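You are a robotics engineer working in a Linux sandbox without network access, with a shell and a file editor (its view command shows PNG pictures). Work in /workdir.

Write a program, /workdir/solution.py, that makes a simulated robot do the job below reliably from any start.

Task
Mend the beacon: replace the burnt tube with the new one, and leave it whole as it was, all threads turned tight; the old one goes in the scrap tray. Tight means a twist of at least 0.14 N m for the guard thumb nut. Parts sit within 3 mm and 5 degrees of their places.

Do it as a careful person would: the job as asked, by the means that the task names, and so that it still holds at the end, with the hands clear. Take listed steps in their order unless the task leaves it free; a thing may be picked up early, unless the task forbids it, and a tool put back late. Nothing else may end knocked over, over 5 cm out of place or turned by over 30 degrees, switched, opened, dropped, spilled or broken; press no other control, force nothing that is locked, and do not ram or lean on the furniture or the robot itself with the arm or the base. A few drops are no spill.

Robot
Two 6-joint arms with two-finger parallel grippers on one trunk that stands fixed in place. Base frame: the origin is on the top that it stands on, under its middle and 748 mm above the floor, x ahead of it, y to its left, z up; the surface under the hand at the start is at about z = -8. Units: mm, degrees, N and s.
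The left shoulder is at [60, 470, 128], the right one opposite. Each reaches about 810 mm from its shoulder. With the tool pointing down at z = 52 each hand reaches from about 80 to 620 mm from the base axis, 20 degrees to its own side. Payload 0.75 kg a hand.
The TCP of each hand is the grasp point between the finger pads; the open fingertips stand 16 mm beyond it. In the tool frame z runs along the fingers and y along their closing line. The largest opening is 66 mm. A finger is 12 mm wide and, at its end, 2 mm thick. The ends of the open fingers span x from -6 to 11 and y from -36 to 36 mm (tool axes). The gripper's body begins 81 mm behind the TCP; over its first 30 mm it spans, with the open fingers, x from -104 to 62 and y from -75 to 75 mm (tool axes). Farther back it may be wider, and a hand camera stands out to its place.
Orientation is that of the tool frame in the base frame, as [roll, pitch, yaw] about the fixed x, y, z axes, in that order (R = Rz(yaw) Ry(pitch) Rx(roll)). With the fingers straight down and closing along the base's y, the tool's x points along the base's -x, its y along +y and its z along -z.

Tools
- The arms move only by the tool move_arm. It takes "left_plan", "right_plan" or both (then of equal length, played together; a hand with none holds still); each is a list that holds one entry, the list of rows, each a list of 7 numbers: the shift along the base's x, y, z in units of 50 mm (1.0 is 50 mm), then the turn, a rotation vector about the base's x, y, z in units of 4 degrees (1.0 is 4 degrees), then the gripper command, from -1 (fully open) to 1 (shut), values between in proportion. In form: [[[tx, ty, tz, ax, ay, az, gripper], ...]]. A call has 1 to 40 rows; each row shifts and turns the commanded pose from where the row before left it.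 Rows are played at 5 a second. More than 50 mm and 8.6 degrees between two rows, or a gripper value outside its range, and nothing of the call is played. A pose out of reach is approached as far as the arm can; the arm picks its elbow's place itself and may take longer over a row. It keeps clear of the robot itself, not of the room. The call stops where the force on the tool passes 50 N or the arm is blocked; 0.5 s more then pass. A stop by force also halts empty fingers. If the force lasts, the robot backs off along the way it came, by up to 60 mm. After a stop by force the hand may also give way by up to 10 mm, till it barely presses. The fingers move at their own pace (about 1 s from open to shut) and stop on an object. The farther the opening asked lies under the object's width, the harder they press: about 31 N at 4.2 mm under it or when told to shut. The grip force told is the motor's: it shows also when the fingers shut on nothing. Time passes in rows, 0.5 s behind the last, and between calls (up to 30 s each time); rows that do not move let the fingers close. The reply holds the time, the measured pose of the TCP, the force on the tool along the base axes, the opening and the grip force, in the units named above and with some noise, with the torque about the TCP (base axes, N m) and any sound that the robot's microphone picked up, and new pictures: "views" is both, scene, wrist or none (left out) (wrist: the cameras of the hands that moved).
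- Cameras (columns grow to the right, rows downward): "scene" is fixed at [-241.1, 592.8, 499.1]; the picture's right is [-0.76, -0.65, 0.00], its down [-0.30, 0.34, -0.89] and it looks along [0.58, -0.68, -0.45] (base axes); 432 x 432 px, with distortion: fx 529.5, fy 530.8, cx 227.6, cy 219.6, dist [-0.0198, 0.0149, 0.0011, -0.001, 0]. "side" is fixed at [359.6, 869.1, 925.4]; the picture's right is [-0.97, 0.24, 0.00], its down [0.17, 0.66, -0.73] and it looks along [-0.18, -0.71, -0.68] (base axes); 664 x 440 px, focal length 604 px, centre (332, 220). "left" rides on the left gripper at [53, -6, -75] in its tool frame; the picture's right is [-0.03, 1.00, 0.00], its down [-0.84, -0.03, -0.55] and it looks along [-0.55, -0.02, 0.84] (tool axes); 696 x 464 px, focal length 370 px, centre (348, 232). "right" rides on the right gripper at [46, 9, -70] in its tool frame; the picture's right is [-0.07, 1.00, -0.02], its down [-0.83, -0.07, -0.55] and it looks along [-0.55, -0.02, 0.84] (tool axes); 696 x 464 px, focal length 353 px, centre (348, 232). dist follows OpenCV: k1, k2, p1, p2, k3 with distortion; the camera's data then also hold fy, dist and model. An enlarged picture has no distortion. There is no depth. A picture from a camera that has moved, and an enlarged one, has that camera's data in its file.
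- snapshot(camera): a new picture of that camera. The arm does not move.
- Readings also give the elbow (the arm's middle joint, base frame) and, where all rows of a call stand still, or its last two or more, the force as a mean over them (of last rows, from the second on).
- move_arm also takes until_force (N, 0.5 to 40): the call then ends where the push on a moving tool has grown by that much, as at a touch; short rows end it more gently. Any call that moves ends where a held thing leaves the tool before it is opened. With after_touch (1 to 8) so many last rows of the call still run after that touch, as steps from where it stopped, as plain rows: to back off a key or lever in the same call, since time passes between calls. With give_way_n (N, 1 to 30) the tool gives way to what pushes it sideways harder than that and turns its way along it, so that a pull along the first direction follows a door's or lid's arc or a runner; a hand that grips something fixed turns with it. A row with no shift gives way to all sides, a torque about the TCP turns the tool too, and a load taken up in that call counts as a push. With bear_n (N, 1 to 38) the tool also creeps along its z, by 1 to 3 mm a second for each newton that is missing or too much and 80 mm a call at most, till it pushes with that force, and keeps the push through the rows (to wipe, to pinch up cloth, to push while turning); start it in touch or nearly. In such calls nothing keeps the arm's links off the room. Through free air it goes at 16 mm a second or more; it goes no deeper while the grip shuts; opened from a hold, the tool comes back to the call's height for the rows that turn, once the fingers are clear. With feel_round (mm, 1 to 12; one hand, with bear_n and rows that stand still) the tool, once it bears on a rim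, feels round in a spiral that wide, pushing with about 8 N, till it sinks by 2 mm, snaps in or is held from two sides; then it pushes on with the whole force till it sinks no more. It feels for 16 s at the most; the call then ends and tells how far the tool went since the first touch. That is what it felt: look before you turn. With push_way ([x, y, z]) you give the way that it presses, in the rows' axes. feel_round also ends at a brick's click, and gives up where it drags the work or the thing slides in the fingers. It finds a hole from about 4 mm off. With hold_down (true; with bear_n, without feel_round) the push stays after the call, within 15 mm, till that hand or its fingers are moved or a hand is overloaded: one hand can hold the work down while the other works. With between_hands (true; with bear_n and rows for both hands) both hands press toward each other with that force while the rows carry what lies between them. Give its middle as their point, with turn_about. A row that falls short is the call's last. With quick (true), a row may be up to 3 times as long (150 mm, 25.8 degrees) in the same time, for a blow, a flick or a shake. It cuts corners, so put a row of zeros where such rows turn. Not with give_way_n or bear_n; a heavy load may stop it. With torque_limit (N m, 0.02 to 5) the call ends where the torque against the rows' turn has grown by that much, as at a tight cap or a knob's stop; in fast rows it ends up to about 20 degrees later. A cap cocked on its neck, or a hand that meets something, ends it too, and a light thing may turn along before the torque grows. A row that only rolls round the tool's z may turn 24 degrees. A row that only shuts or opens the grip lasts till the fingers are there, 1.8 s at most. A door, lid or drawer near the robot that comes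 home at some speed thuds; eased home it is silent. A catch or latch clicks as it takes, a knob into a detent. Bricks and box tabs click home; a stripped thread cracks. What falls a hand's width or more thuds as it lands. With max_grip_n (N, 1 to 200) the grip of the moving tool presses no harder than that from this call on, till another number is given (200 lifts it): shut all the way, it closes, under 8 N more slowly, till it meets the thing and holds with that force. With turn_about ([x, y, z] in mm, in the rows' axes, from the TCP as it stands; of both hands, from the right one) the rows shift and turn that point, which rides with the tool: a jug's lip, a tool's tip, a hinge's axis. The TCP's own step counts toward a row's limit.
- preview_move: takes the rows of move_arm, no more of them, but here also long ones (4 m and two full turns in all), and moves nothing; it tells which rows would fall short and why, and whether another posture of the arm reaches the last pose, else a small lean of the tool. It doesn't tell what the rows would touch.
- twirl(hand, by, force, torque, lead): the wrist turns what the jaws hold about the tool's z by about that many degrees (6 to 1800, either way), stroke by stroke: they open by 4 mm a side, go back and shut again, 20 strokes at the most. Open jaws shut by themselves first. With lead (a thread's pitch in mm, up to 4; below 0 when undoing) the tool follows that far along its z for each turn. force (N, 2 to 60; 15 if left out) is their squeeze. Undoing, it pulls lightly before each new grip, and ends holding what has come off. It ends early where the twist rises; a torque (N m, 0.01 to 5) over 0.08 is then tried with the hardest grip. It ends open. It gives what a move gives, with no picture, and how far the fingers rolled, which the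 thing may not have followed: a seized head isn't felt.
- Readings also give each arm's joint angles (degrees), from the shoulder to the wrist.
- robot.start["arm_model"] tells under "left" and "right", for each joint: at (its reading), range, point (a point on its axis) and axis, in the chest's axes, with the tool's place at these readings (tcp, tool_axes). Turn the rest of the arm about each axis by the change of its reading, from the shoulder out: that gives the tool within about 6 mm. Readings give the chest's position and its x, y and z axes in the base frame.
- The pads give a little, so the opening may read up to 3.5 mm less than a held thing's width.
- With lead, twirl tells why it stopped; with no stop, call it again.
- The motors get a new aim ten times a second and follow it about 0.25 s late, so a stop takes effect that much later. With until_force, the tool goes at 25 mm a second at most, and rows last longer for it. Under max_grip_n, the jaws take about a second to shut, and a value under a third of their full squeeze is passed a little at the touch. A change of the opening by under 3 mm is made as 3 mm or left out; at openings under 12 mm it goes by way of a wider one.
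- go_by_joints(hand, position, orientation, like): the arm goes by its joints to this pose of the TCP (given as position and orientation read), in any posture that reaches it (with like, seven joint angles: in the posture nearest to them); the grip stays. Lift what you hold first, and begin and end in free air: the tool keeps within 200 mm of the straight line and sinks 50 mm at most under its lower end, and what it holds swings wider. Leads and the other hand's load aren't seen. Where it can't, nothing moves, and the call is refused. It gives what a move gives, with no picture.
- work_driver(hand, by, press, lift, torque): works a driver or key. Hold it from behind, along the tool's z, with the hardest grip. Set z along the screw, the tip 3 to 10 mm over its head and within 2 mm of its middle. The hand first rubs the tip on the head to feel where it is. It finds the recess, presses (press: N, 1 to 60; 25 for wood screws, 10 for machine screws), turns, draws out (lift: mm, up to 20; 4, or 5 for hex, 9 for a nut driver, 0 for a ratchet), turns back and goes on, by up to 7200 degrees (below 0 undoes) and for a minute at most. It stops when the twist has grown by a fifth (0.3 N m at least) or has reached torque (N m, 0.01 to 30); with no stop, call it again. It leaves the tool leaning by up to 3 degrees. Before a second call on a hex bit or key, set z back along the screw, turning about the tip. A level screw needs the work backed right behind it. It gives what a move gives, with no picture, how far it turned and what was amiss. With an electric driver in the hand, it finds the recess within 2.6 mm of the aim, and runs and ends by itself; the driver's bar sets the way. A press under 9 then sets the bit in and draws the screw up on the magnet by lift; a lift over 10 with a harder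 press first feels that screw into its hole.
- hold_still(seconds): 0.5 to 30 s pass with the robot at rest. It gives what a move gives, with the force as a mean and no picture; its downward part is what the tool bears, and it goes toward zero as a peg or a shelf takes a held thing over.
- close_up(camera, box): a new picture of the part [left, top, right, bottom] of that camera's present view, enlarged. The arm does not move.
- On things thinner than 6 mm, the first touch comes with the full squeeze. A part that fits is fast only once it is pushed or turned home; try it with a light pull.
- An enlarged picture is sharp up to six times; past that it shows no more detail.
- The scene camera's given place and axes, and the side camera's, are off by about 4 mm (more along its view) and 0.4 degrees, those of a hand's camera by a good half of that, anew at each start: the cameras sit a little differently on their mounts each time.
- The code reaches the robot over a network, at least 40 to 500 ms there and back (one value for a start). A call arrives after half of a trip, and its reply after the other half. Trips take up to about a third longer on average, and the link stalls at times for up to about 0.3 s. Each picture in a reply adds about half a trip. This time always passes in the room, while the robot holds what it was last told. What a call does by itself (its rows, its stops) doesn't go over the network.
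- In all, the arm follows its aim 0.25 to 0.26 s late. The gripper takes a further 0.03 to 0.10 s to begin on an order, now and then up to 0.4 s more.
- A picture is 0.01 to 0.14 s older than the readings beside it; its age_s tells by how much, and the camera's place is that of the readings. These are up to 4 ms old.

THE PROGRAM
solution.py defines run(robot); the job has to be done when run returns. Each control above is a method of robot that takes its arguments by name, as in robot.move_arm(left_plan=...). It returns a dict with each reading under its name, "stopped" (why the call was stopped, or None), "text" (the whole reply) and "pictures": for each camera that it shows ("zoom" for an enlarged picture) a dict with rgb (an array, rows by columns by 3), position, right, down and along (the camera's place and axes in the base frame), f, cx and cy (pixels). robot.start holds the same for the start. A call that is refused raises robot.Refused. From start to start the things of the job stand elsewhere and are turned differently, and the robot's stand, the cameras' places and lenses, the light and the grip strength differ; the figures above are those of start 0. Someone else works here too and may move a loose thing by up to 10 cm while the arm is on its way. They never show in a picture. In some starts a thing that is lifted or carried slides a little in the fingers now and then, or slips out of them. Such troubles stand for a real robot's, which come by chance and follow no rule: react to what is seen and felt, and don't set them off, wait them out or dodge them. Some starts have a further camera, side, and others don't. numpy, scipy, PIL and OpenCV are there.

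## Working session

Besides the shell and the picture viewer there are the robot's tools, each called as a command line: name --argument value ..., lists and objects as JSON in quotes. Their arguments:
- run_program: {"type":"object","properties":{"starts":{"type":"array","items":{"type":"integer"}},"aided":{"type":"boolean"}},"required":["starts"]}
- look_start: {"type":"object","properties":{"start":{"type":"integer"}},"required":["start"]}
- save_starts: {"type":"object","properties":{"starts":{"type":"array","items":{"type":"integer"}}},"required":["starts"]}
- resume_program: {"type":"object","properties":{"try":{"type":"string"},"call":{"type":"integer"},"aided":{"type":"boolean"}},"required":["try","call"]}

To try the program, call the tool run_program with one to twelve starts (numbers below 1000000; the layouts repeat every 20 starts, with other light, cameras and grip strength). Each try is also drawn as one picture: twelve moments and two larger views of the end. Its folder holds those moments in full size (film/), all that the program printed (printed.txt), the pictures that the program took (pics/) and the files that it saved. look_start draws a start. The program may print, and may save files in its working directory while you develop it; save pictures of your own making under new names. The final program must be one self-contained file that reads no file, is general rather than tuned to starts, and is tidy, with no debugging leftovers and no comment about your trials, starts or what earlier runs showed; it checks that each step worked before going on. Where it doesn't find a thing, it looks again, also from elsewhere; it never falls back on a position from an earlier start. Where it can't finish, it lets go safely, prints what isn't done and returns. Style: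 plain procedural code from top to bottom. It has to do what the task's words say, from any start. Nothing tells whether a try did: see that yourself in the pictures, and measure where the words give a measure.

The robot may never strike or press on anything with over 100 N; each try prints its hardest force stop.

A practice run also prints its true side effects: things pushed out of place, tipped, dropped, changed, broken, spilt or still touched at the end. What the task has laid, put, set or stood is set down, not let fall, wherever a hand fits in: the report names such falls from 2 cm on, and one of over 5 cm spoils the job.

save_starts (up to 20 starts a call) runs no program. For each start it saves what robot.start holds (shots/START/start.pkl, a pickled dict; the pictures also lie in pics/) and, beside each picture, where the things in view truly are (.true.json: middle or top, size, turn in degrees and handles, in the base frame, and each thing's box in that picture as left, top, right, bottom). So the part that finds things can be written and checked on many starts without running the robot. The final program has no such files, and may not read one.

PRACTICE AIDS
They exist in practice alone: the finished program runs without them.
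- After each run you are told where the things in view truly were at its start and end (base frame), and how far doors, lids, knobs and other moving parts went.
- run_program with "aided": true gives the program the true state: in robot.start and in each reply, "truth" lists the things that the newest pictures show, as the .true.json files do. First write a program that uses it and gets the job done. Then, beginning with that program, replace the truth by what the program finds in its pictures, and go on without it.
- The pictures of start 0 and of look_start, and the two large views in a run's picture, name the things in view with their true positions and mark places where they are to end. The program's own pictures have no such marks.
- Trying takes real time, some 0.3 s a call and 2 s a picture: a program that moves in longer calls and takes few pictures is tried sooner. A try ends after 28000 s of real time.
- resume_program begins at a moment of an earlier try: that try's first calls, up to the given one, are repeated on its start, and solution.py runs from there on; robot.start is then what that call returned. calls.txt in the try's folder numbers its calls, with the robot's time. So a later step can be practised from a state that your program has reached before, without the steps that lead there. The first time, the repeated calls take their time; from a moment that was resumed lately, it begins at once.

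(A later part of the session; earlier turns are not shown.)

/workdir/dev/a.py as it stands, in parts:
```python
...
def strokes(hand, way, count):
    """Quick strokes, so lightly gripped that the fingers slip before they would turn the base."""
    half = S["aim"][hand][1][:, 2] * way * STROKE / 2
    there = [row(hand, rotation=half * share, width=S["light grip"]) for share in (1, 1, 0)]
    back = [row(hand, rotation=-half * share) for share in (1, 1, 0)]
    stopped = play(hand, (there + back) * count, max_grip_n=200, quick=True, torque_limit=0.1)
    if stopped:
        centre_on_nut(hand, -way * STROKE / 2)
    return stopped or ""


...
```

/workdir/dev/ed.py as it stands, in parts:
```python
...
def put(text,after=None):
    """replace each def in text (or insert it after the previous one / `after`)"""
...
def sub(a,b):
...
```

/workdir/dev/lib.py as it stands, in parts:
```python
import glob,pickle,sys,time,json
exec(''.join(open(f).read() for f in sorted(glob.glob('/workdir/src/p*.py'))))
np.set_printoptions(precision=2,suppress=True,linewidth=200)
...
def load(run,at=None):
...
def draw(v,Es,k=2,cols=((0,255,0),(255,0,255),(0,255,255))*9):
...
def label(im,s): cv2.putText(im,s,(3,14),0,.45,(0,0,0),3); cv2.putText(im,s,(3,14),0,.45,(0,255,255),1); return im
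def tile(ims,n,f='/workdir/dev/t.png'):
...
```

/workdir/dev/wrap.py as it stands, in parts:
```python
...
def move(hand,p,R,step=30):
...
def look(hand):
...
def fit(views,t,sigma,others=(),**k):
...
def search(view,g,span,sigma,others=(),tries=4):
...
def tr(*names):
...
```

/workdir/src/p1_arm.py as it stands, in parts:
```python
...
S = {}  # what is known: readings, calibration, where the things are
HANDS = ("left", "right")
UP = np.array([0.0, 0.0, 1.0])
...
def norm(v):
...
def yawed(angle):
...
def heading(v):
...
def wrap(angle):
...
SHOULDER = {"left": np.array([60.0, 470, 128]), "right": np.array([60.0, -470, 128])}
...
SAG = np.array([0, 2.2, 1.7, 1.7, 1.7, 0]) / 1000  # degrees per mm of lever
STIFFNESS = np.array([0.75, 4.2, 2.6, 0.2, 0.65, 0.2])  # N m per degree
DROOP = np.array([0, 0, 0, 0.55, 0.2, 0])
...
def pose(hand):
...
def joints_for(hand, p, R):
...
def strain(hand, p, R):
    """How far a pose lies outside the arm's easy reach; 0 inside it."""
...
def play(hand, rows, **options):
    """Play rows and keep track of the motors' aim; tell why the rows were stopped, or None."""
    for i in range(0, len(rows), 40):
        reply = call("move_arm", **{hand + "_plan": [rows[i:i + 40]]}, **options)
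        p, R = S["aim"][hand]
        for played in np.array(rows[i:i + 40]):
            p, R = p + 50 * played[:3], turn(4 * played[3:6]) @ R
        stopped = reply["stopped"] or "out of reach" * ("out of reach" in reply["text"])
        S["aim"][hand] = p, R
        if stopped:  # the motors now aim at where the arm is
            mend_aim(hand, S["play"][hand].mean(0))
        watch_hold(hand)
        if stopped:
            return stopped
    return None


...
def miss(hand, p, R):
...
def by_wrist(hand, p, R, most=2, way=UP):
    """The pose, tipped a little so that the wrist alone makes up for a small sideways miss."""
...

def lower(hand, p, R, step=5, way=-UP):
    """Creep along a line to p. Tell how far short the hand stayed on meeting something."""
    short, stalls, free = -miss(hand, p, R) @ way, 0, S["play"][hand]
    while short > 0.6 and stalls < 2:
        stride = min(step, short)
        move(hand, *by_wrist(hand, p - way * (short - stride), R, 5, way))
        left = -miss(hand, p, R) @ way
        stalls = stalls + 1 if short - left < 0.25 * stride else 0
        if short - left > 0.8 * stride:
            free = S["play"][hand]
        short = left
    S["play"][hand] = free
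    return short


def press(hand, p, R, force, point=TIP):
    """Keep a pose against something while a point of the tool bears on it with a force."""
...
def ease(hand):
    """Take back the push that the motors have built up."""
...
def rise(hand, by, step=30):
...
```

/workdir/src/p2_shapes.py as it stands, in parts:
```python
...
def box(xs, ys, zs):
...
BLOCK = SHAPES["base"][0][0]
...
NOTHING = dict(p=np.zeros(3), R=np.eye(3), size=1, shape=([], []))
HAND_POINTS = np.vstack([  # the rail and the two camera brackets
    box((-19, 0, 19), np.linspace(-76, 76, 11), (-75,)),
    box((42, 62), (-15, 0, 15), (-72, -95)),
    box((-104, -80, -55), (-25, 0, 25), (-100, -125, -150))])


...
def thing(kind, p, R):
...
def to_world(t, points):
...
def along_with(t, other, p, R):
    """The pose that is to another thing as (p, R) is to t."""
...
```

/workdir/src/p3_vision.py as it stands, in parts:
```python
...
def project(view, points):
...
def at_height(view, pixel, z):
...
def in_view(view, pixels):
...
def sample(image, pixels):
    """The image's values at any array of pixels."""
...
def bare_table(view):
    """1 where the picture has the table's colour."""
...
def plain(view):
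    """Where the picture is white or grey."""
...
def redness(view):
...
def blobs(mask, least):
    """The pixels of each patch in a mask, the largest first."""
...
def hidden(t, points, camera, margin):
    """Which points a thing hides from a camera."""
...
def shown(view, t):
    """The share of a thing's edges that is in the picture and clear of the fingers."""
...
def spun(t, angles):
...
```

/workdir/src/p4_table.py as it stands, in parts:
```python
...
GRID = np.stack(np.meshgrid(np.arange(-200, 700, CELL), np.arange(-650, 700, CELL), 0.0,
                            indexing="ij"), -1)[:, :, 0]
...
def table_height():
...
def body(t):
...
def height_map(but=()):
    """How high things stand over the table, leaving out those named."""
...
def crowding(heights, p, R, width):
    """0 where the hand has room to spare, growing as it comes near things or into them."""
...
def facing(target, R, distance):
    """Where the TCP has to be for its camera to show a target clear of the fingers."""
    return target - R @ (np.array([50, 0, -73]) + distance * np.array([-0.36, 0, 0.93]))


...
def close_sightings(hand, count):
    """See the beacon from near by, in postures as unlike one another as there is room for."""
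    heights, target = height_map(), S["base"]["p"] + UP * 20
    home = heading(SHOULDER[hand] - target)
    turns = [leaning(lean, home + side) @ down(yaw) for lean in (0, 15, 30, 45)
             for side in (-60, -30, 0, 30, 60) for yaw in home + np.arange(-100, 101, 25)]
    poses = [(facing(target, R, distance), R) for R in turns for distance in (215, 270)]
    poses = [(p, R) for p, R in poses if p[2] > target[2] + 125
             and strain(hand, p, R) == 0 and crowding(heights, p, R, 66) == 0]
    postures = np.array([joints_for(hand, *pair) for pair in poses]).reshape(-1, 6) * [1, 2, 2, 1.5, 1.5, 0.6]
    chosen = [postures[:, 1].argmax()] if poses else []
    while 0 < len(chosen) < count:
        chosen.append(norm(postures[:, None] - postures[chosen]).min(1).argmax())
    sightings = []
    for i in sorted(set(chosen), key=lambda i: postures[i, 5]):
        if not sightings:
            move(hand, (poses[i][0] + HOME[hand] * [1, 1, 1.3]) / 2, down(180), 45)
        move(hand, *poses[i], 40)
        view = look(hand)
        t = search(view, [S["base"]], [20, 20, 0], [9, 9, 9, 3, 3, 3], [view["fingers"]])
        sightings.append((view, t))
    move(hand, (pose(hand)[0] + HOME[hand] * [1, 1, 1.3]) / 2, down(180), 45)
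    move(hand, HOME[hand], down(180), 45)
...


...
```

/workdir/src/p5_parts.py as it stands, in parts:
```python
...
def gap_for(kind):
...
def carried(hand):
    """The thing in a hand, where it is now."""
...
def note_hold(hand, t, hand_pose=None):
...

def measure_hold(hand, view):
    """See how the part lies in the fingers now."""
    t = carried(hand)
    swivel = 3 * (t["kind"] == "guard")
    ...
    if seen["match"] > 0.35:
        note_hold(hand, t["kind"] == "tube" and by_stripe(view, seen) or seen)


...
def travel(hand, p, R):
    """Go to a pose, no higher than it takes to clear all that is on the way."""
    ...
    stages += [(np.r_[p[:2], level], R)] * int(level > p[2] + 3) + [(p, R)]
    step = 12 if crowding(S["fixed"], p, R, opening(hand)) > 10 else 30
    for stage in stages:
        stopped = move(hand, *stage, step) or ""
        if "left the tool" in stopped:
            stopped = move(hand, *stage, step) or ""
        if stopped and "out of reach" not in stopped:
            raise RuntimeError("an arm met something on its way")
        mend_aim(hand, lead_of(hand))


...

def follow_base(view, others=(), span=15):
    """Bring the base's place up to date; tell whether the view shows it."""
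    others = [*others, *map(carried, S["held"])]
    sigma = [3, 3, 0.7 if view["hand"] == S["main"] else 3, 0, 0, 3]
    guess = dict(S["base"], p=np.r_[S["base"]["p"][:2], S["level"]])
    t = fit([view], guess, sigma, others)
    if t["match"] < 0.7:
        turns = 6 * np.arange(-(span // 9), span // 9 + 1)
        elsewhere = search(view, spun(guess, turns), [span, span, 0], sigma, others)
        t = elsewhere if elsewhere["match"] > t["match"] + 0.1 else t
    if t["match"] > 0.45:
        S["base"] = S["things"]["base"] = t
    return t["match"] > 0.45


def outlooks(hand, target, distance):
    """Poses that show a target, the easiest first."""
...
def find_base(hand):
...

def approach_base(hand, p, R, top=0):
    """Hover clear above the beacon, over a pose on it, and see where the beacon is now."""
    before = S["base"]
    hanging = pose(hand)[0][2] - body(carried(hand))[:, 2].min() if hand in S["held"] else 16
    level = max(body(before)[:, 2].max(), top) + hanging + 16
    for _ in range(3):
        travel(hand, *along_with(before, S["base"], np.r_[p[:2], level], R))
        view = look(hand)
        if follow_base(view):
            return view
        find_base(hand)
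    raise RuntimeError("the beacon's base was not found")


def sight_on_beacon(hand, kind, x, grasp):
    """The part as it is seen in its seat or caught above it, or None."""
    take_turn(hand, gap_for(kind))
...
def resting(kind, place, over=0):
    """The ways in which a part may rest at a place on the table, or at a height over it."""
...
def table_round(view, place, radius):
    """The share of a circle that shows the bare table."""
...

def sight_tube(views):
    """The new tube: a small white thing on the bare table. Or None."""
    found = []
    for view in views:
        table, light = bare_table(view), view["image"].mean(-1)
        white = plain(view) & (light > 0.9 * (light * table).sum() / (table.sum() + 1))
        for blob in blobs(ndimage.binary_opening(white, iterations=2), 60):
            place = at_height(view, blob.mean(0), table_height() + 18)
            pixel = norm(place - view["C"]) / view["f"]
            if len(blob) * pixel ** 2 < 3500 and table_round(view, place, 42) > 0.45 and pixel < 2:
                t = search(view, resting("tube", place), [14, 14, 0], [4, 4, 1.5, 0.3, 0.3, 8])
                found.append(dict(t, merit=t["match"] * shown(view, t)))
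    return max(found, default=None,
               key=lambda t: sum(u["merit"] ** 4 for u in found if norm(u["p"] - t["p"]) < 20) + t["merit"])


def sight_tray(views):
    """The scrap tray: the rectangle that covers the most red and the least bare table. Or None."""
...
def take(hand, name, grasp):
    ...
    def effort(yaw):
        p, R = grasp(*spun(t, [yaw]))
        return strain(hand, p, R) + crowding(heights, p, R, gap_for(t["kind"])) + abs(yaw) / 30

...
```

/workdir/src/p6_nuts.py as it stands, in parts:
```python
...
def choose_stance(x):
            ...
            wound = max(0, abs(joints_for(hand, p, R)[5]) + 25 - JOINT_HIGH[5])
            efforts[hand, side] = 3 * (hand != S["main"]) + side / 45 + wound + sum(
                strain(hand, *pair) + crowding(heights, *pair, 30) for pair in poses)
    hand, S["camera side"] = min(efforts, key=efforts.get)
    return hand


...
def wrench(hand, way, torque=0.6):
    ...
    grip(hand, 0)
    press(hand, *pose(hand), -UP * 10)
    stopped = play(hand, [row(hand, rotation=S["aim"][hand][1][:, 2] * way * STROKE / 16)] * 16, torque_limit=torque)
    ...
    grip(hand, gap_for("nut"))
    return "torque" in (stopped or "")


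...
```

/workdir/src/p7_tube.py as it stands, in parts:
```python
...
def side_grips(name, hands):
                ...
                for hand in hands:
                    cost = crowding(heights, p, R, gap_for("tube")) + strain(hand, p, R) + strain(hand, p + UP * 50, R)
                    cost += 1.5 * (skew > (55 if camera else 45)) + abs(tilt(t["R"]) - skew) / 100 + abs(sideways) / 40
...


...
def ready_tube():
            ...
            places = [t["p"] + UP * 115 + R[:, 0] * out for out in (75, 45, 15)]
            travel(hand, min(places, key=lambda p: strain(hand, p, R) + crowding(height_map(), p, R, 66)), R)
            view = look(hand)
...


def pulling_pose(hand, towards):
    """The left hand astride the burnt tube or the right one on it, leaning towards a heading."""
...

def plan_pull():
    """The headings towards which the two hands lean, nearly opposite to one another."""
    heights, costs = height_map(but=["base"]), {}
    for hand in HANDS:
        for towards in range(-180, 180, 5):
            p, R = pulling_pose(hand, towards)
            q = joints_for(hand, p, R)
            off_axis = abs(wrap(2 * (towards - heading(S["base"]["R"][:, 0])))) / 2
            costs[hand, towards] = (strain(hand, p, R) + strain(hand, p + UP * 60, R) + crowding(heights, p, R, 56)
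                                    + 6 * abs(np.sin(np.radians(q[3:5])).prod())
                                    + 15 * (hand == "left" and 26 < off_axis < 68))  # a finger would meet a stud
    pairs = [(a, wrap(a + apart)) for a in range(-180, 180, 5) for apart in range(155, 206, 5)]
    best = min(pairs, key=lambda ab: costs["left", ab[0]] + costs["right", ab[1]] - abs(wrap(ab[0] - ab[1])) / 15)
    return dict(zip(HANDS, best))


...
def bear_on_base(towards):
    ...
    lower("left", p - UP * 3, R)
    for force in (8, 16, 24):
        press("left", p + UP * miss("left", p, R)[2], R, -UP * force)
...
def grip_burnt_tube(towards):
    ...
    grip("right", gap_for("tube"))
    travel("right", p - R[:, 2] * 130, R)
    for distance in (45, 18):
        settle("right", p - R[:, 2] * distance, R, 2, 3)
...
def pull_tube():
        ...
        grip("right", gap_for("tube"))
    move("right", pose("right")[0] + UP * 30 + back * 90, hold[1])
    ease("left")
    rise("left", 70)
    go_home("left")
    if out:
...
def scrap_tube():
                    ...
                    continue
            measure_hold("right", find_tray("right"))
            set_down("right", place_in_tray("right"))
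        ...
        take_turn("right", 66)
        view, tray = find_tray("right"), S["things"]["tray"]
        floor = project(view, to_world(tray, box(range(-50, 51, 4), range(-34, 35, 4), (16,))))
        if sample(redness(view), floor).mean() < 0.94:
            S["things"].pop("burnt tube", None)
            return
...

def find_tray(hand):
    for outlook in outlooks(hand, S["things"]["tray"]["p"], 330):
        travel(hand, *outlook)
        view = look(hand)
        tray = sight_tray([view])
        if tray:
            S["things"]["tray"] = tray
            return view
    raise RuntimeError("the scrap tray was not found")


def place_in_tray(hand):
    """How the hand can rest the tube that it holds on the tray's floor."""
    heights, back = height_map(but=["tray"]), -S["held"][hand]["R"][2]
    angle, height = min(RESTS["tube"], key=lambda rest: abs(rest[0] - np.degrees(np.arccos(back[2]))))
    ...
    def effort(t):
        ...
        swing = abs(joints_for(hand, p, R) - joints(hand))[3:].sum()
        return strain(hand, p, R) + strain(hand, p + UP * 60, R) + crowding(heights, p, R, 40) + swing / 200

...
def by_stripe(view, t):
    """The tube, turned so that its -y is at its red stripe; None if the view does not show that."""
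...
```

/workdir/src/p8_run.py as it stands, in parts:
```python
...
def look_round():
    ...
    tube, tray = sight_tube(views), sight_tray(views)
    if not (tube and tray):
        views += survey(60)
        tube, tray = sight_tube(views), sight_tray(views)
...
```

View /workdir/dev/t.png

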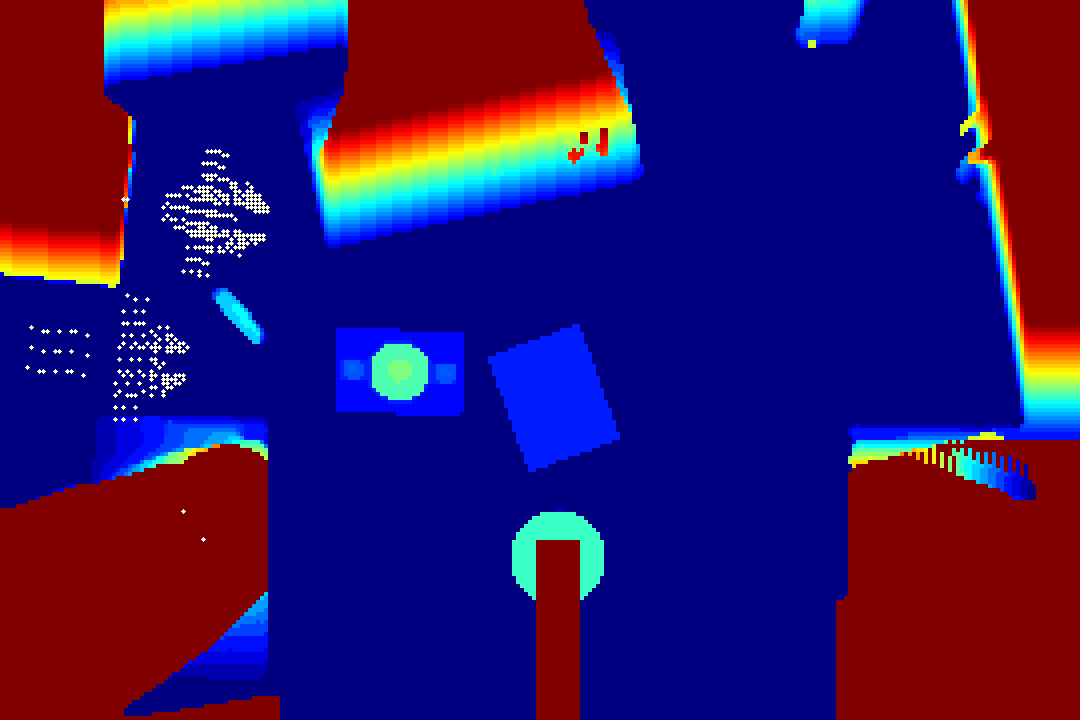

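View /workdir/runs/034_start12/film.png

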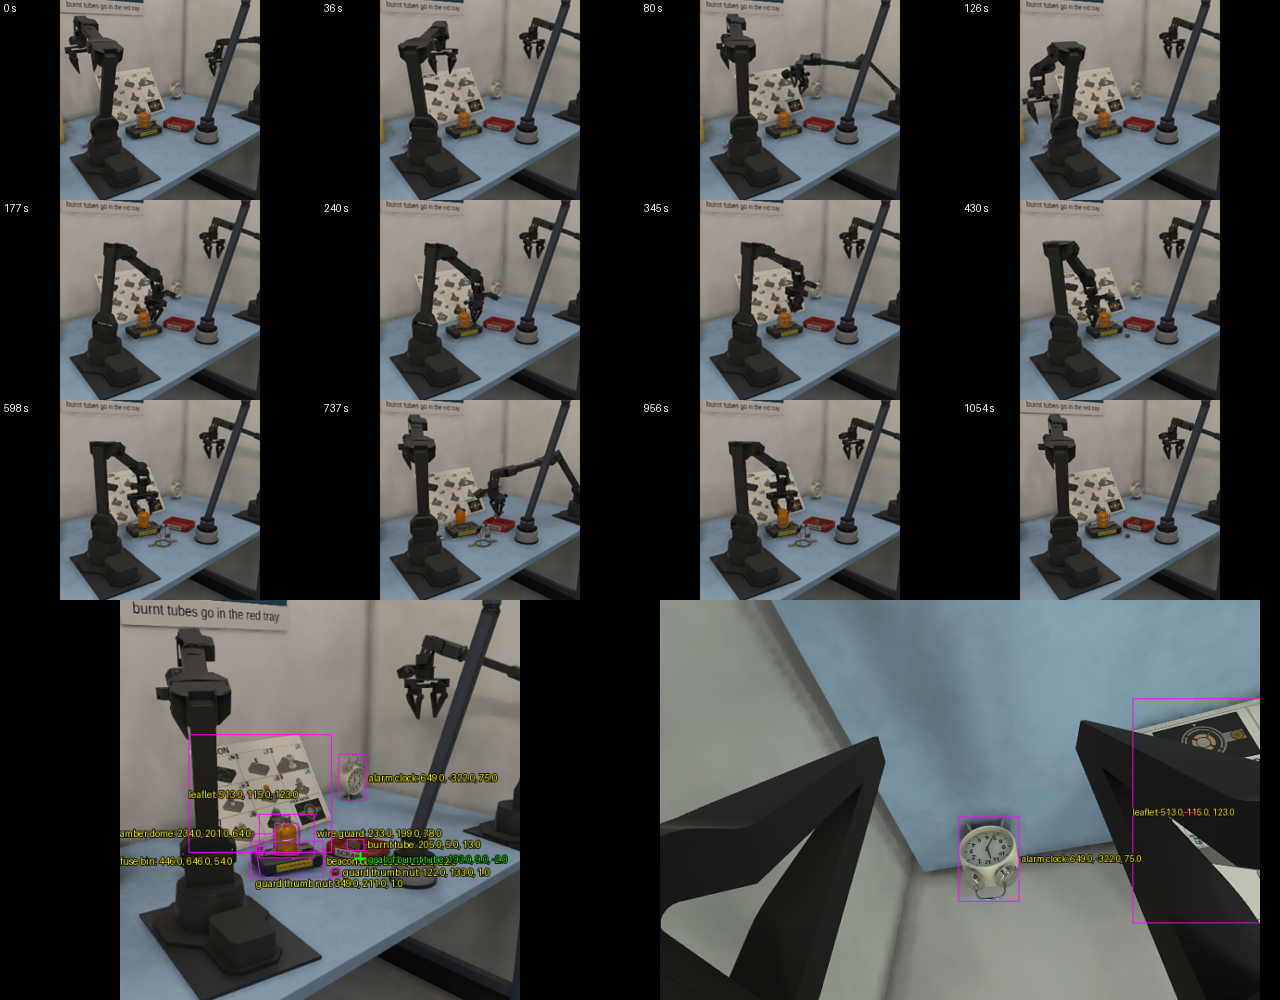

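```bash
cd /workdir && cp -r src dev/src_034 && cat > dev/fb.py <<'E'
exec(open('/workdir/dev/lib.py').read())
import collections
A=collections.defaultdict(list); F=[]
rg=np.random.RandomState(0)
for r in sorted(glob.glob('/workdir/runs/034_*')):
    D=load(r.split('/')[-1]); V_={v['id']:v for v in D['views']}; done=set()
    for f in D['fits']:
        if f['who'][-1]!='follow_base' or f['n'] in done: continue
        done.add(f['n']); st=D['states'].get(f['n']); 
        if not st: continue
        S.update(st); S['now']=[l for l in D['log'] if l[0]==f['n']][0][3]; v=V_[f['view']]
        g=max([g for g in D['fits'] if g['n']==f['n'] and g['who'][-1]=='follow_base'],key=lambda g:g['match'])
        t=dict(S['base'],p=g['p'],R=g['R']); others=list(map(carried,S['held']))
        def rim(t): return fit([v],dict(t,shape=([BLOCK],[])),[0]*6,others+[dict(t,shape=(t['shape'][0][1:],[]))],reaches=(2,))['match']
        A[f['who'][-2],len(st['fitted'])].append((round(float(rim(t)),2),round(float(g['match']),2),r.split('start')[1],f['n']))
        if rg.rand()<.15:
            a=rg.rand()*6.28; u=search(v,spun(dict(t,p=t['p']+[45*np.cos(a),45*np.sin(a),0]),[-6,0,6]),[15,15,0],[3,3,.7,0,0,3],others)
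            F.append((round(float(rim(u)),2),round(float(u['match']),2),round(float(norm(u['p']-t['p'])))))
        for k in('image','field'): v.pop(k,None)
for k in sorted(A): v=sorted(A[k]); print(k,len(v),'med',v[len(v)//2][0],v[:3])
print(sorted(F)[::-1][:12]); print(sorted(F,key=lambda x:-x[1])[:8])
E
python dev/fb.py
```

```text
('approach_base', 0) 10 med 1.0 [(0.8, 0.79, '6', 541), (0.93, 0.8, '11', 497), (0.98, 0.93, '17', 496)]
('approach_base', 1) 34 med 1.0 [(0.75, 0.78, '6', 591), (0.78, 0.75, '19', 434), (0.82, 0.81, '9', 579)]
('approach_base', 2) 32 med 1.0 [(0.64, 0.67, '6', 376), (0.75, 0.65, '17', 385), (0.79, 0.73, '6', 650)]
('approach_base', 3) 32 med 1.0 [(0.47, 0.59, '12', 366), (0.68, 0.62, '6', 342), (0.74, 0.73, '13', 403)]
('approach_base', 4) 44 med 0.92 [(0.16, 0.43, '12', 788), (0.25, 0.43, '12', 784), (0.35, 0.55, '7', 784)]
('approach_base', 5) 24 med 0.84 [(0.32, 0.54, '12', 303), (0.61, 0.63, '8', 287), (0.66, 0.61, '10', 315)]
('approach_base', 6) 30 med 0.88 [(0.51, 0.69, '6', 183), (0.55, 0.63, '18', 876), (0.55, 0.69, '19', 200)]
('approach_base', 7) 24 med 0.85 [(0.52, 0.6, '9', 950), (0.57, 0.7, '7', 88), (0.63, 0.59, '9', 952)]
('bear_on_base', 1) 14 med 0.93 [(0.58, 0.71, '15', 492), (0.61, 0.56, '19', 481), (0.66, 0.69, '19', 436)]
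('find_base', 4) 14 med 0.92 [(0.55, 0.45, '12', 790), (0.57, 0.45, '12', 786), (0.58, 0.45, '12', 796)]
('grip_burnt_tube', 1) 28 med 0.72 [(0.45, 0.74, '18', 530), (0.46, 0.65, '7', 487), (0.55, 0.61, '7', 485)]
('line_up', 0) 11 med 1.0 [(0.65, 0.77, '11', 499), (0.73, 0.8, '17', 498), (0.73, 0.8, '6', 543)]
('line_up', 1) 20 med 0.99 [(0.62, 0.82, '6', 625), (0.69, 0.72, '11', 553), (0.84, 0.78, '12', 577)]
('line_up', 2) 20 med 1.0 [(0.95, 0.81, '11', 613), (0.96, 0.76, '6', 669), (0.97, 0.73, '9', 648)]
('line_up', 3) 23 med 1.0 [(0.96, 0.81, '11', 679), (0.97, 0.81, '6', 732), (0.97, 0.82, '9', 700)]
('line_up', 4) 20 med 0.96 [(0.67, 0.65, '12', 757), (0.75, 0.79, '7', 786), (0.8, 0.81, '6', 794)]
('line_up', 5) 6 med 0.91 [(0.62, 0.6, '6', 836), (0.62, 0.63, '9', 820), (0.74, 0.71, '18', 854)]
('line_up', 6) 6 med 0.71 [(0.43, 0.47, '9', 931), (0.59, 0.69, '8', 896), (0.69, 0.58, '6', 949)]
[(0.8, 0.28, 53), (0.64, 0.48, 58), (0.62, 0.65, 40), (0.42, 0.3, 40), (0.41, 0.27, 53), (0.4, 0.23, 41), (0.4, 0.17, 44), (0.39, 0.31, 52), (0.37, 0.33, 38), (0.35, 0.27, 53), (0.31, 0.23, 60), (0.3, 0.19, 39)]
[(0.62, 0.65, 40), (0.64, 0.48, 58), (0.37, 0.33, 38), (0.39, 0.31, 52), (0.42, 0.3, 40), (0.8, 0.28, 53), (0.35, 0.27, 53), (0.41, 0.27, 53)]
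```

```bash
cd /workdir && cat > dev/pv.py <<'E'
"""pv.py RUNPREFIX s:n s:n ... : views with fits"""
import os
exec(open('/workdir/dev/lib.py').read())
ims=[];K=float(os.environ.get('K',.7))
for a in sys.argv[2:]:
    s,n=a.split(':'); D=load(f'{sys.argv[1]}_start{s}')
    v=[v for v in D['views'] if v['n']==int(n)][0]; fs=[f for f in D['fits'] if f['view']==v['id']]
    ims.append(label(draw(v,[] if os.environ.get('RAW') else [f['px'] for f in fs[:3]],K),a+' '+' '.join('%s:%.2f'%(f['kind'],f['match']) for f in fs[:3])))
tile(ims,min(len(ims),int(os.environ.get('N',3))))
E
python dev/pv.py 034 12:784 12:303 12:366 7:784 9:931 18:530
```

```text
(no output)
```

View /workdir/dev/t.png

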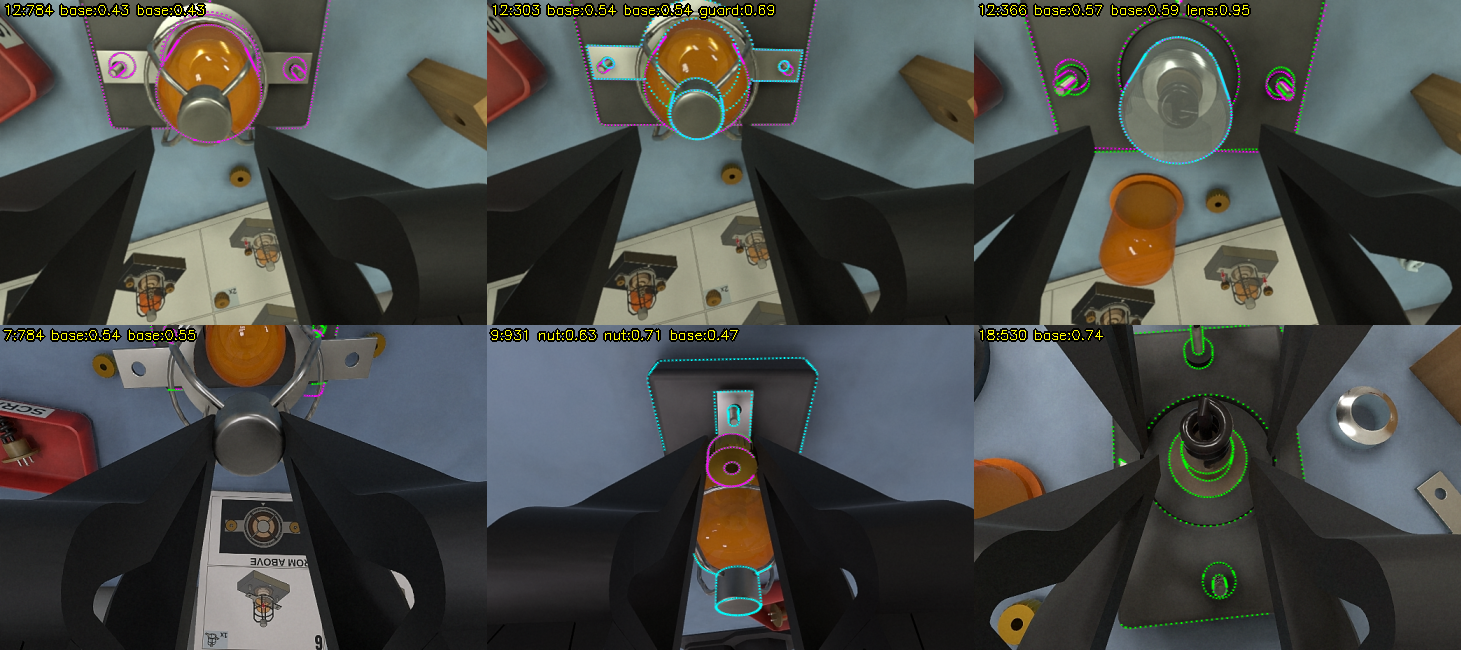

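```bash
cd /workdir && python - <<'E'
import sys; sys.path.insert(0,'dev')
from ed import *
sub("np.array([0.75, 4.2, 2.6, 0.2, 0.65, 0.2])","np.array([1.4, 3.9, 3.8, 0.87, 1.5, 0.45])")
sub("""HAND_POINTS = np.vstack([  # the rail and the two camera brackets
    box((-19, 0, 19), np.linspace(-76, 76, 11), (-75,)),
    box((42, 62), (-15, 0, 15), (-72, -95)),
    box((-104, -80, -55), (-25, 0, 25), (-100, -125, -150))])
""","""HAND_POINTS = np.vstack([  # the rail, the two camera brackets and the wrist
    box((-19, 0, 19), np.linspace(-76, 76, 11), (-75,)),
    box((42, 62), (-15, 0, 15), (-72, -95)),
    box((-104, -80, -55), (-25, 0, 25), (-100, -125, -150)),
    box((-32, 32), (-38, 0, 38), (-120, -160, -200, -235))])
CAMERA = np.array([50, 0, -73])  # about where a hand's camera is, tool frame
""")
sub("R @ (np.array([50, 0, -73]) + distance","R @ (CAMERA + distance")
put('''def lower(hand, p, R, step=5, way=-UP):
    """Creep along a line to p. Tell how far short the hand stayed on meeting something."""
    short, stalls, free = -miss(hand, p, R) @ way, 0, S["play"][hand]
    while short > 0.6 and stalls < 2:
        stride = min(step, short)
        stopped = move(hand, *by_wrist(hand, p - way * (short - stride), R, 5, way))
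        left = -miss(hand, p, R) @ way
        stalls = 2 if collided(stopped) else stalls + 1 if short - left < 0.25 * stride else 0
        if short - left > 0.8 * stride:
            free = S["play"][hand]
        short = left
    S["play"][hand] = free
    return short''')
put('''def collided(stopped):
    return bool(stopped) and "left the tool" not in stopped and "out of reach" not in stopped''',after='play')
sub("tell why the rows were stopped, or None.","tell why the rows were stopped, if they were.")
sub("""            return stopped
    return None""","""            return stopped
    return \"\"""")
sub('''        stopped = move(hand, *stage, step) or ""
        if "left the tool" in stopped:
            stopped = move(hand, *stage, step) or ""
        if stopped and "out of reach" not in stopped:
''','''        stopped = move(hand, *stage, step)
        if "left the tool" in stopped:
            stopped = move(hand, *stage, step)
        if collided(stopped):
''')
sub('    return stopped or ""\n','    return stopped\n')
sub('return "torque" in (stopped or "")','return "torque" in stopped')
sub('''def measure_hold(hand, view):
    """See how the part lies in the fingers now."""''','''def measure_hold(hand, view, keyed=False):
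    """See how the part lies in the fingers now; keyed: also where its stripe is."""''')
sub('''note_hold(hand, t["kind"] == "tube" and by_stripe(view, seen) or seen)''','''note_hold(hand, keyed and by_stripe(view, seen) or seen)''')
sub('''    measure_hold(hand, view)
    follow_base(view)
''','''    measure_hold(hand, view, kind == "tube")
    follow_base(view, span=6)
''')
put('''def follow_base(view, others=(), span=15):
    """Bring the base's place up to date; tell whether the view shows it."""
    others = [*others, *map(carried, S["held"])]
    sigma = [3, 3, 0.7 if view["hand"] == S["main"] else 3, 0, 0, 3]
    guess = dict(S["base"], p=np.r_[S["base"]["p"][:2], S["level"]])
    t = fit([view], guess, sigma, others)
    if t["match"] < 0.7:
        turns = 6 * np.arange(-(span // 9), span // 9 + 1)
        elsewhere = search(view, spun(guess, turns), [span, span, 0], sigma, others)
        t = elsewhere if elsewhere["match"] > t["match"] + 0.1 else t
    block, rest = dict(t, shape=([BLOCK], [])), dict(t, shape=(t["shape"][0][1:], []))
    rim = fit([view], block, [1, 1, 3, 0, 0, 1], [rest, *others], (3, 2, 2))
    seen = t["match"] > 0.5 or t["match"] > 0.3 and t["match"] + rim["match"] > 1.05
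    if seen:
        S["base"] = S["things"]["base"] = t
    return seen''')
put('''def approach_base(hand, p, R, top=0):
    """See where the beacon is now and hover clear above it, over a pose on it; give the view."""
    before = S["base"]
    hanging = pose(hand)[0][2] - body(carried(hand))[:, 2].min() if hand in S["held"] else 16
    over = np.r_[p[:2], max(body(before)[:, 2].max(), top) + hanging + 16]
    sideways, _, ahead = (np.r_[p[:2], before["p"][2]] - over) @ R - CAMERA
    for _ in range(3):
        heights, (at, facing_R) = height_map(), along_with(before, S["base"], over, R)
        places = [at + facing_R[:, 0] * max(0, sideways + 0.36 * ahead) * share for share in (1, 0.5, 0)]
        travel(hand, min(places, key=lambda place: trouble(hand, heights, place, facing_R)), facing_R)
        view = look(hand)
        if follow_base(view):
            move(hand, *along_with(before, S["base"], over, R), 20)
            return view
        find_base(hand)
    raise RuntimeError("the beacon's base was not found")''')
put('''def trouble(hand, heights, p, R, width=66):
    return strain(hand, p, R) + crowding(heights, p, R, width)''',after='crowding')
# tray
put('''def sight_tray(views, near=None):
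    """The rectangle that covers the most red and the least bare table; "match" tells how well."""
    red, clear = np.zeros((2,) + GRID.shape[:2], np.float32)
    for view in views:
        pixels = project(view, GRID + UP * (table_height() + 22))
        red += in_view(view, pixels) * sample(redness(view), pixels)
        clear += in_view(view, pixels) * sample(bare_table(view), pixels)
    evidence = (red - clear) / np.maximum(red + clear, 1)
    allowed = GRID[..., 0] > 0 if near is None else norm(GRID - near) < 200
    offsets, trays = GRID[:41, :41] - GRID[20, 20], []
    for yaw in range(0, 180, 10):
        inside = np.float32((abs(offsets @ yawed(yaw)) <= [72, 56, 1]).all(-1))
        score = allowed * cv2.filter2D(evidence, -1, cv2.blur(inside, (3, 3)), borderType=cv2.BORDER_CONSTANT)
        place = GRID.reshape(-1, 3)[score.argmax()] + UP * table_height()
        trays.append(dict(thing("tray", place, yawed(yaw)), size=1, match=score.max() / inside.sum()))
    return max(trays, key=lambda t: t["match"])''')
put('''def find_tray(hand):
    """Look at the tray, past either side of what the hand holds, until most of it has shown; give the views."""
    last, views = S["things"]["tray"]["p"], []
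    offsets = [(-50, 0, 0), (-50, 140, 0), (-50, -140, 0), (-170, 140, 0), (70, -140, 0)]
    for offset in offsets[hand in S["held"]:]:
        travel(hand, *outlooks(hand, last + yawed(heading(SHOULDER[hand] - last)) @ offset, 330)[0])
        views.append(look(hand))
        tray = sight_tray(views, last)
        if tray["match"] > 0.8:
            break
    if tray["match"] < 0.45:
        raise RuntimeError("the scrap tray was not found")
    S["things"]["tray"] = tray
    return views''')
put('''def tray_filled(views):
    """Tell whether something lies on the tray's floor."""
    floor, red = to_world(S["things"]["tray"], box(range(-50, 51, 4), range(-34, 35, 4), (16,))), []
    for view in views:
        pixels = project(view, floor[~hidden(view["fingers"], floor, view["C"], 2)])
        red += list(sample(redness(view), pixels[in_view(view, pixels)]))
    return sum(red) < 0.95 * len(red)''',after='find_tray')
sub('''measure_hold("right", find_tray("right"))''','''measure_hold("right", find_tray("right")[-1])''')
sub('''        view, tray = find_tray("right"), S["things"]["tray"]
        floor = project(view, to_world(tray, box(range(-50, 51, 4), range(-34, 35, 4), (16,))))
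        if sample(redness(view), floor).mean() < 0.94:
''','''        if tray_filled(find_tray("right")):
''')
sub('''    if not (tube and tray):
        views +=''','''    if not tube or tray["match"] < 0.45:
        views +=''')
sub('''    if not (tube and tray):
        raise''','''    if not tube or tray["match"] < 0.2:
        raise''')
sub("press(hand, *pose(hand), -UP * 10)","press(hand, *pose(hand), -UP * 11)")
sub("for force in (8, 16, 24):","for force in (9, 18, 26):")
sub('''    travel("right", p - R[:, 2] * 130, R)
''','''    travel("right", p - R[:, 2] * 60 + UP * 45, R)
''')
sub('''+ UP * 30 + back * 90, hold[1])
    ease("left")
    rise("left", 70)
''','''+ UP * 30 + back * 50, hold[1])
    ease("left")
    move("left", touch[0] + UP * 70 - back * 15, touch[1])
''')
sub('''move("right", pose("right")[0] + UP * 30 + back * 50, hold[1])''','''move("right", hold[0] + UP * (60 if out else 45) + back * 45, hold[1])''')
put('''def plan_pull():
    """The headings towards which the two hands lean, nearly opposite to one another."""
    heights, costs = height_map(but=["base"]), {}
    for hand in HANDS:
        for towards in range(-180, 180, 5):
            p, R = pulling_pose(hand, towards)
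            q = joints_for(hand, p, R)
            off_axis = abs(wrap(2 * (towards - heading(S["base"]["R"][:, 0])))) / 2
            away = p + UP * 45 + yawed(towards)[:, 0] * (45 if hand == "right" else 10)
            costs[hand, towards] = (trouble(hand, heights, p, R, 56) + trouble(hand, heights, away, R, 56)
                                    + 6 * abs(np.sin(np.radians(q[3:5])).prod())
                                    + 15 * (hand == "left" and 26 < off_axis < 68))  # a finger would meet a stud
    pairs = [(a, wrap(a + apart)) for a in range(-180, 180, 5) for apart in range(155, 206, 5)]
    best = min(pairs, key=lambda ab: costs["left", ab[0]] + costs["right", ab[1]] - abs(wrap(ab[0] - ab[1])) / 15)
    return dict(zip(HANDS, best))''')
E
grep -n "trouble" src/*.py | cut -c1-170; sed -i 's/\[0\]\*6,others+\[dict(t,shape=(t\[.shape.\]\[0\]\[1:\],\[\]))\],reaches=(2,)/[1,1,3,0,0,1],others+[dict(t,shape=(t["shape"][0][1:],[]))],reaches=(3,2,2)/' dev/fb.py; python dev/fb.py
```

```text
src/p4_table.py:87:def trouble(hand, heights, p, R, width=66):
src/p5_parts.py:153:            trouble = strain(hand, p, R) + strain(hand, p + UP * 70, R) + crowding(heights, p, R, gap_for(kind))
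src/p5_parts.py:154:            trouble += max(0, 15 - room[tuple(cells(body(t)).T)].min())
src/p5_parts.py:155:            best = min(best, (spent + 50 * trouble + 0.3 * abs(yaw), t), key=lambda pair: pair[0])
src/p5_parts.py:232:        travel(hand, min(places, key=lambda place: trouble(hand, heights, place, facing_R)), facing_R)
src/p7_tube.py:57:                trouble = sum(strain(arm, p, R) + strain(arm, p + UP * 60, R) for arm, p, R in uses)
src/p7_tube.py:58:                if spent + 50 * trouble < best[0]:
src/p7_tube.py:59:                    trouble += sum(crowding(heights, p, R, gap_for("tube")) for _, p, R in uses)
src/p7_tube.py:61:                    best = min(best, (spent + 50 * trouble + 0.1 * swing, t), key=lambda pair: pair[0])
src/p7_tube.py:116:            costs[hand, towards] = (trouble(hand, heights, p, R, 56) + trouble(hand, heights, away, R, 56)
src/p8_run.py:55:        except (RuntimeError, S["robot"].Refused) as trouble:
src/p8_run.py:56:            print(f"Stopped: {trouble}. Not done: " + "; ".join(left[0] for left in steps[i:]))
('approach_base', 0) 10 med 1.0 [(0.91, 0.79, '6', 541), (0.94, 0.8, '11', 497), (0.98, 0.93, '17', 496)]
('approach_base', 1) 34 med 1.0 [(0.94, 0.75, '19', 434), (0.98, 0.83, '11', 538), (0.98, 0.85, '17', 577)]
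('approach_base', 2) 32 med 1.0 [(0.97, 0.73, '6', 650), (0.98, 0.79, '11', 580), (0.99, 0.67, '6', 376)]
('approach_base', 3) 32 med 1.0 [(0.97, 0.78, '10', 380), (0.98, 0.62, '6', 342), (0.98, 0.65, '6', 714)]
('approach_base', 4) 44 med 0.98 [(0.16, 0.43, '12', 788), (0.43, 0.55, '7', 784), (0.57, 0.82, '17', 754)]
('approach_base', 5) 24 med 0.97 [(0.8, 0.71, '6', 834), (0.82, 0.74, '18', 852), (0.92, 0.61, '18', 838)]
('approach_base', 6) 30 med 0.9 [(0.74, 0.7, '17', 938), (0.74, 0.75, '17', 194), (0.76, 0.66, '6', 947)]
('approach_base', 7) 24 med 0.89 [(0.71, 0.6, '17', 966), (0.72, 0.62, '6', 979), (0.72, 0.67, '17', 964)]
('bear_on_base', 1) 14 med 0.99 [(0.89, 0.69, '19', 436), (0.91, 0.7, '8', 412), (0.93, 0.56, '19', 481)]
('find_base', 4) 14 med 0.99 [(0.88, 0.52, '19', 819), (0.88, 0.52, '19', 827), (0.89, 0.53, '19', 823)]
('grip_burnt_tube', 1) 28 med 0.8 [(0.46, 0.65, '7', 487), (0.51, 0.74, '18', 530), (0.58, 0.68, '9', 486)]
('line_up', 0) 11 med 1.0 [(0.79, 0.8, '6', 543), (0.94, 0.77, '11', 499), (0.95, 0.8, '17', 498)]
('line_up', 1) 20 med 1.0 [(0.89, 0.79, '11', 540), (0.9, 0.82, '6', 625), (0.96, 0.72, '11', 553)]
('line_up', 2) 20 med 1.0 [(0.95, 0.81, '11', 613), (0.96, 0.76, '6', 669), (0.99, 0.77, '11', 598)]
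('line_up', 3) 23 med 1.0 [(0.99, 0.75, '11', 663), (0.99, 0.81, '6', 732), (1.0, 0.77, '12', 704)]
('line_up', 4) 20 med 0.96 [(0.78, 0.79, '7', 786), (0.91, 0.64, '6', 779), (0.92, 0.71, '12', 740)]
('line_up', 5) 6 med 0.95 [(0.75, 0.6, '6', 836), (0.77, 0.71, '18', 854), (0.94, 0.63, '9', 820)]
('line_up', 6) 6 med 0.86 [(0.71, 0.58, '17', 940), (0.72, 0.69, '8', 896), (0.75, 0.58, '6', 949)]
[(0.81, 0.28, 53), (0.65, 0.48, 58), (0.62, 0.65, 40), (0.42, 0.3, 40), (0.41, 0.27, 53), (0.41, 0.23, 41), (0.41, 0.17, 44), (0.4, 0.31, 52), (0.38, 0.23, 60), (0.36, 0.33, 38), (0.34, 0.27, 53), (0.3, 0.26, 49)]
[(0.62, 0.65, 40), (0.65, 0.48, 58), (0.36, 0.33, 38), (0.4, 0.31, 52), (0.42, 0.3, 40), (0.81, 0.28, 53), (0.34, 0.27, 53), (0.41, 0.27, 53)]
```

```bash
cd /workdir && python - <<'E'
import sys,re; sys.path.insert(0,'dev')
from ed import *
for f in glob.glob('src/p*.py'):
    s=open(f).read(); s=re.sub(r'\btrouble\(',r'hardship(',s); open(f,'w').write(s)
sub("[rest, *others], (3, 2, 2))","[rest, *others], (5, 3, 2, 2))")
sub("trouble = strain(hand, p, R) + strain(hand, p + UP * 70, R) + crowding(heights, p, R, gap_for(kind))","trouble = hardship(hand, heights, p, R, gap_for(kind)) + strain(hand, p + UP * 70, R)")
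sub('return strain(hand, p, R) + crowding(heights, p, R, gap_for(t["kind"])) + abs(yaw) / 30','return hardship(hand, heights, p, R, gap_for(t["kind"])) + abs(yaw) / 30')
sub('''+ wound + sum(
                strain(hand, *pair) + crowding(heights, *pair, 30) for pair in poses)''','''+ wound + sum(
                hardship(hand, heights, *pair, 30) for pair in poses)''')
sub('cost = crowding(heights, p, R, gap_for("tube")) + strain(hand, p, R) + strain(hand, p + UP * 50, R)','cost = hardship(hand, heights, p, R, gap_for("tube")) + strain(hand, p + UP * 50, R)')
sub('key=lambda p: strain(hand, p, R) + crowding(height_map(), p, R, 66)), R)','key=lambda p: hardship(hand, height_map(), p, R)), R)')
sub('return strain(hand, p, R) + strain(hand, p + UP * 60, R) + crowding(heights, p, R, 40) + swing / 200','return hardship(hand, heights, p, R, 40) + strain(hand, p + UP * 60, R) + swing / 200')
sub('''    poses = [(p, R) for p, R in poses if p[2] > target[2] + 125
             and strain(hand, p, R) == 0 and crowding(heights, p, R, 66) == 0]''','''    poses = [(p, R) for p, R in poses if p[2] > target[2] + 125 and hardship(hand, heights, p, R) == 0]''')
put('''def sight_tube(views):
    """The new tube: a small white thing on the bare table. Or None."""
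    found = []
    for view in views:
        table, light = bare_table(view), view["image"].mean(-1)
        white = plain(view) & (light > 0.9 * (light * table).sum() / (table.sum() + 1))
        for blob in blobs(ndimage.binary_opening(white, iterations=2), 60):
            place = at_height(view, blob.mean(0), table_height() + 18)
            pixel = norm(place - view["C"]) / view["f"]
            alone = table_round(view, place, 45)
            if len(blob) * pixel ** 2 < 3500 and alone > 0.45 and pixel < 2:
                guesses = [dict(t, p=t["p"] - t["R"][:, 2] * [12, 12, 0]) for t in resting("tube", place)]
                t = search(view, guesses, [20, 20, 0], [4, 4, 1.5, 0.3, 0.3, 8])
                found.append(dict(t, merit=t["match"] * shown(view, t) * alone ** 0.5))
    return max(found, default=None,
               key=lambda t: sum(u["merit"] ** 4 for u in found if norm(u["p"] - t["p"]) < 20) + t["merit"])''')
E
cat > dev/st.py <<'E'
exec(open('/workdir/dev/lib.py').read())
from multiprocessing import Pool
def one(r):
    D=load(r.split('/')[-1],52); views=[v for v in D['views'] if v['n']<=52]
    T={t['name']:t for v in views for t in v['truth'] or []}
    _s=search; got=[]
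    def spy(*a,**k): t=_s(*a,**k); got.append((a[0],t)); return t
    globals()['search']=spy
    t=sight_tube(views); tr=sight_tray(views); globals()['search']=_s
    c=np.array(T['new tube']['centre'])
    ms=[(round(float(u['match']*shown(v,u)*table_round(v,to_world(u,UP*15),45)**.5),2),norm(u['p']-c)<30) for v,u in got]
    return '%s tube err %.0f true %s false %s tray err %.0f m %.2f plan %s'%(r[-11:],norm(to_world(t,UP*19)-c),sorted([m for m,ok in ms if ok])[::-1][:4],sorted([m for m,ok in ms if not ok])[::-1][:3],norm((tr['p']-T['scrap tray']['centre'])[:2]),tr['match'],plan_pull())
for x in Pool(4).imap(one,sum([sorted(glob.glob('/workdir/runs/%s'%a)) for a in sys.argv[1:]],[])): print(x)
E
nproc; time python dev/st.py '034_*' '030_*'
```

```text
2
034_start10 tube err 3 true [0.94, 0.94, 0.93, 0.92] false [0.65, 0.51, 0.47] tray err 10 m 0.90 plan {'left': 135, 'right': -55}
034_start11 tube err 7 true [0.98, 0.95, 0.91, 0.91] false [0.54, 0.49, 0.47] tray err 7 m 0.87 plan {'left': 70, 'right': -110}
034_start12 tube err 12 true [0.93, 0.79, 0.77, 0.75] false [0.45, 0.44, 0.41] tray err 8 m 0.90 plan {'left': 95, 'right': -95}
034_start13 tube err 6 true [0.98, 0.94, 0.88, 0.7] false [0.55, 0.51, 0.47] tray err 9 m 0.96 plan {'left': 125, 'right': -55}
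034_start15 tube err 11 true [0.64] false [0.56, 0.49, 0.48] tray err 4 m 0.95 plan {'left': 90, 'right': -85}
034_start17 tube err 2 true [0.98, 0.98, 0.94, 0.91] false [0.57, 0.54, 0.52] tray err 4 m 0.90 plan {'left': 90, 'right': -90}
034_start18 tube err 3 true [1.0, 1.0, 0.99, 0.98] false [0.6, 0.53, 0.51] tray err 5 m 0.98 plan {'left': 125, 'right': -55}
034_start19 tube err 7 true [0.67, 0.56, 0.56, 0.55] false [0.63, 0.59, 0.47] tray err 5 m 0.99 plan {'left': 85, 'right': -85}
/034_start6 tube err 10 true [0.76, 0.69, 0.67, 0.59] false [0.53, 0.49, 0.48] tray err 1 m 0.87 plan {'left': 85, 'right': -90}
/034_start7 tube err 2 true [0.83, 0.64, 0.63, 0.56] false [0.58, 0.53, 0.52] tray err 4 m 0.92 plan {'left': 85, 'right': -75}
/034_start8 tube err 4 true [0.97, 0.97, 0.96, 0.95] false [0.58, 0.57, 0.55] tray err 6 m 0.94 plan {'left': 55, 'right': -125}
/034_start9 tube err 2 true [0.98, 0.98, 0.96, 0.92] false [0.56, 0.55, 0.54] tray err 1 m 0.89 plan {'left': 85, 'right': -80}
/030_start0 tube err 3 true [0.99, 0.98, 0.96, 0.95] false [0.57, 0.49, 0.48] tray err 9 m 0.98 plan {'left': 100, 'right': -95}
/030_start1 tube err 3 true [0.98, 0.96, 0.95, 0.95] false [0.55, 0.53, 0.49] tray err 4 m 0.94 plan {'left': 130, 'right': -50}
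/030_start2 tube err 29 true [0.72, 0.7, 0.65, 0.64] false [0.59, 0.55, 0.48] tray err 11 m 0.97 plan {'left': 75, 'right': -105}
/030_start3 tube err 4 true [0.99, 0.76, 0.69, 0.68] false [0.57, 0.56, 0.5] tray err 1 m 0.95 plan {'left': 90, 'right': -90}
/030_start4 tube err 4 true [0.98, 0.98, 0.97, 0.97] false [0.57, 0.55, 0.5] tray err 5 m 0.98 plan {'left': 80, 'right': -105}
/030_start5 tube err 11 true [1.0, 0.99, 0.99, 0.97] false [1.0, 0.52, 0.49] tray err 7 m 0.96 plan {'left': 135, 'right': -45}
real	1m24.260s
user	2m38.836s
sys	0m2.781s
```

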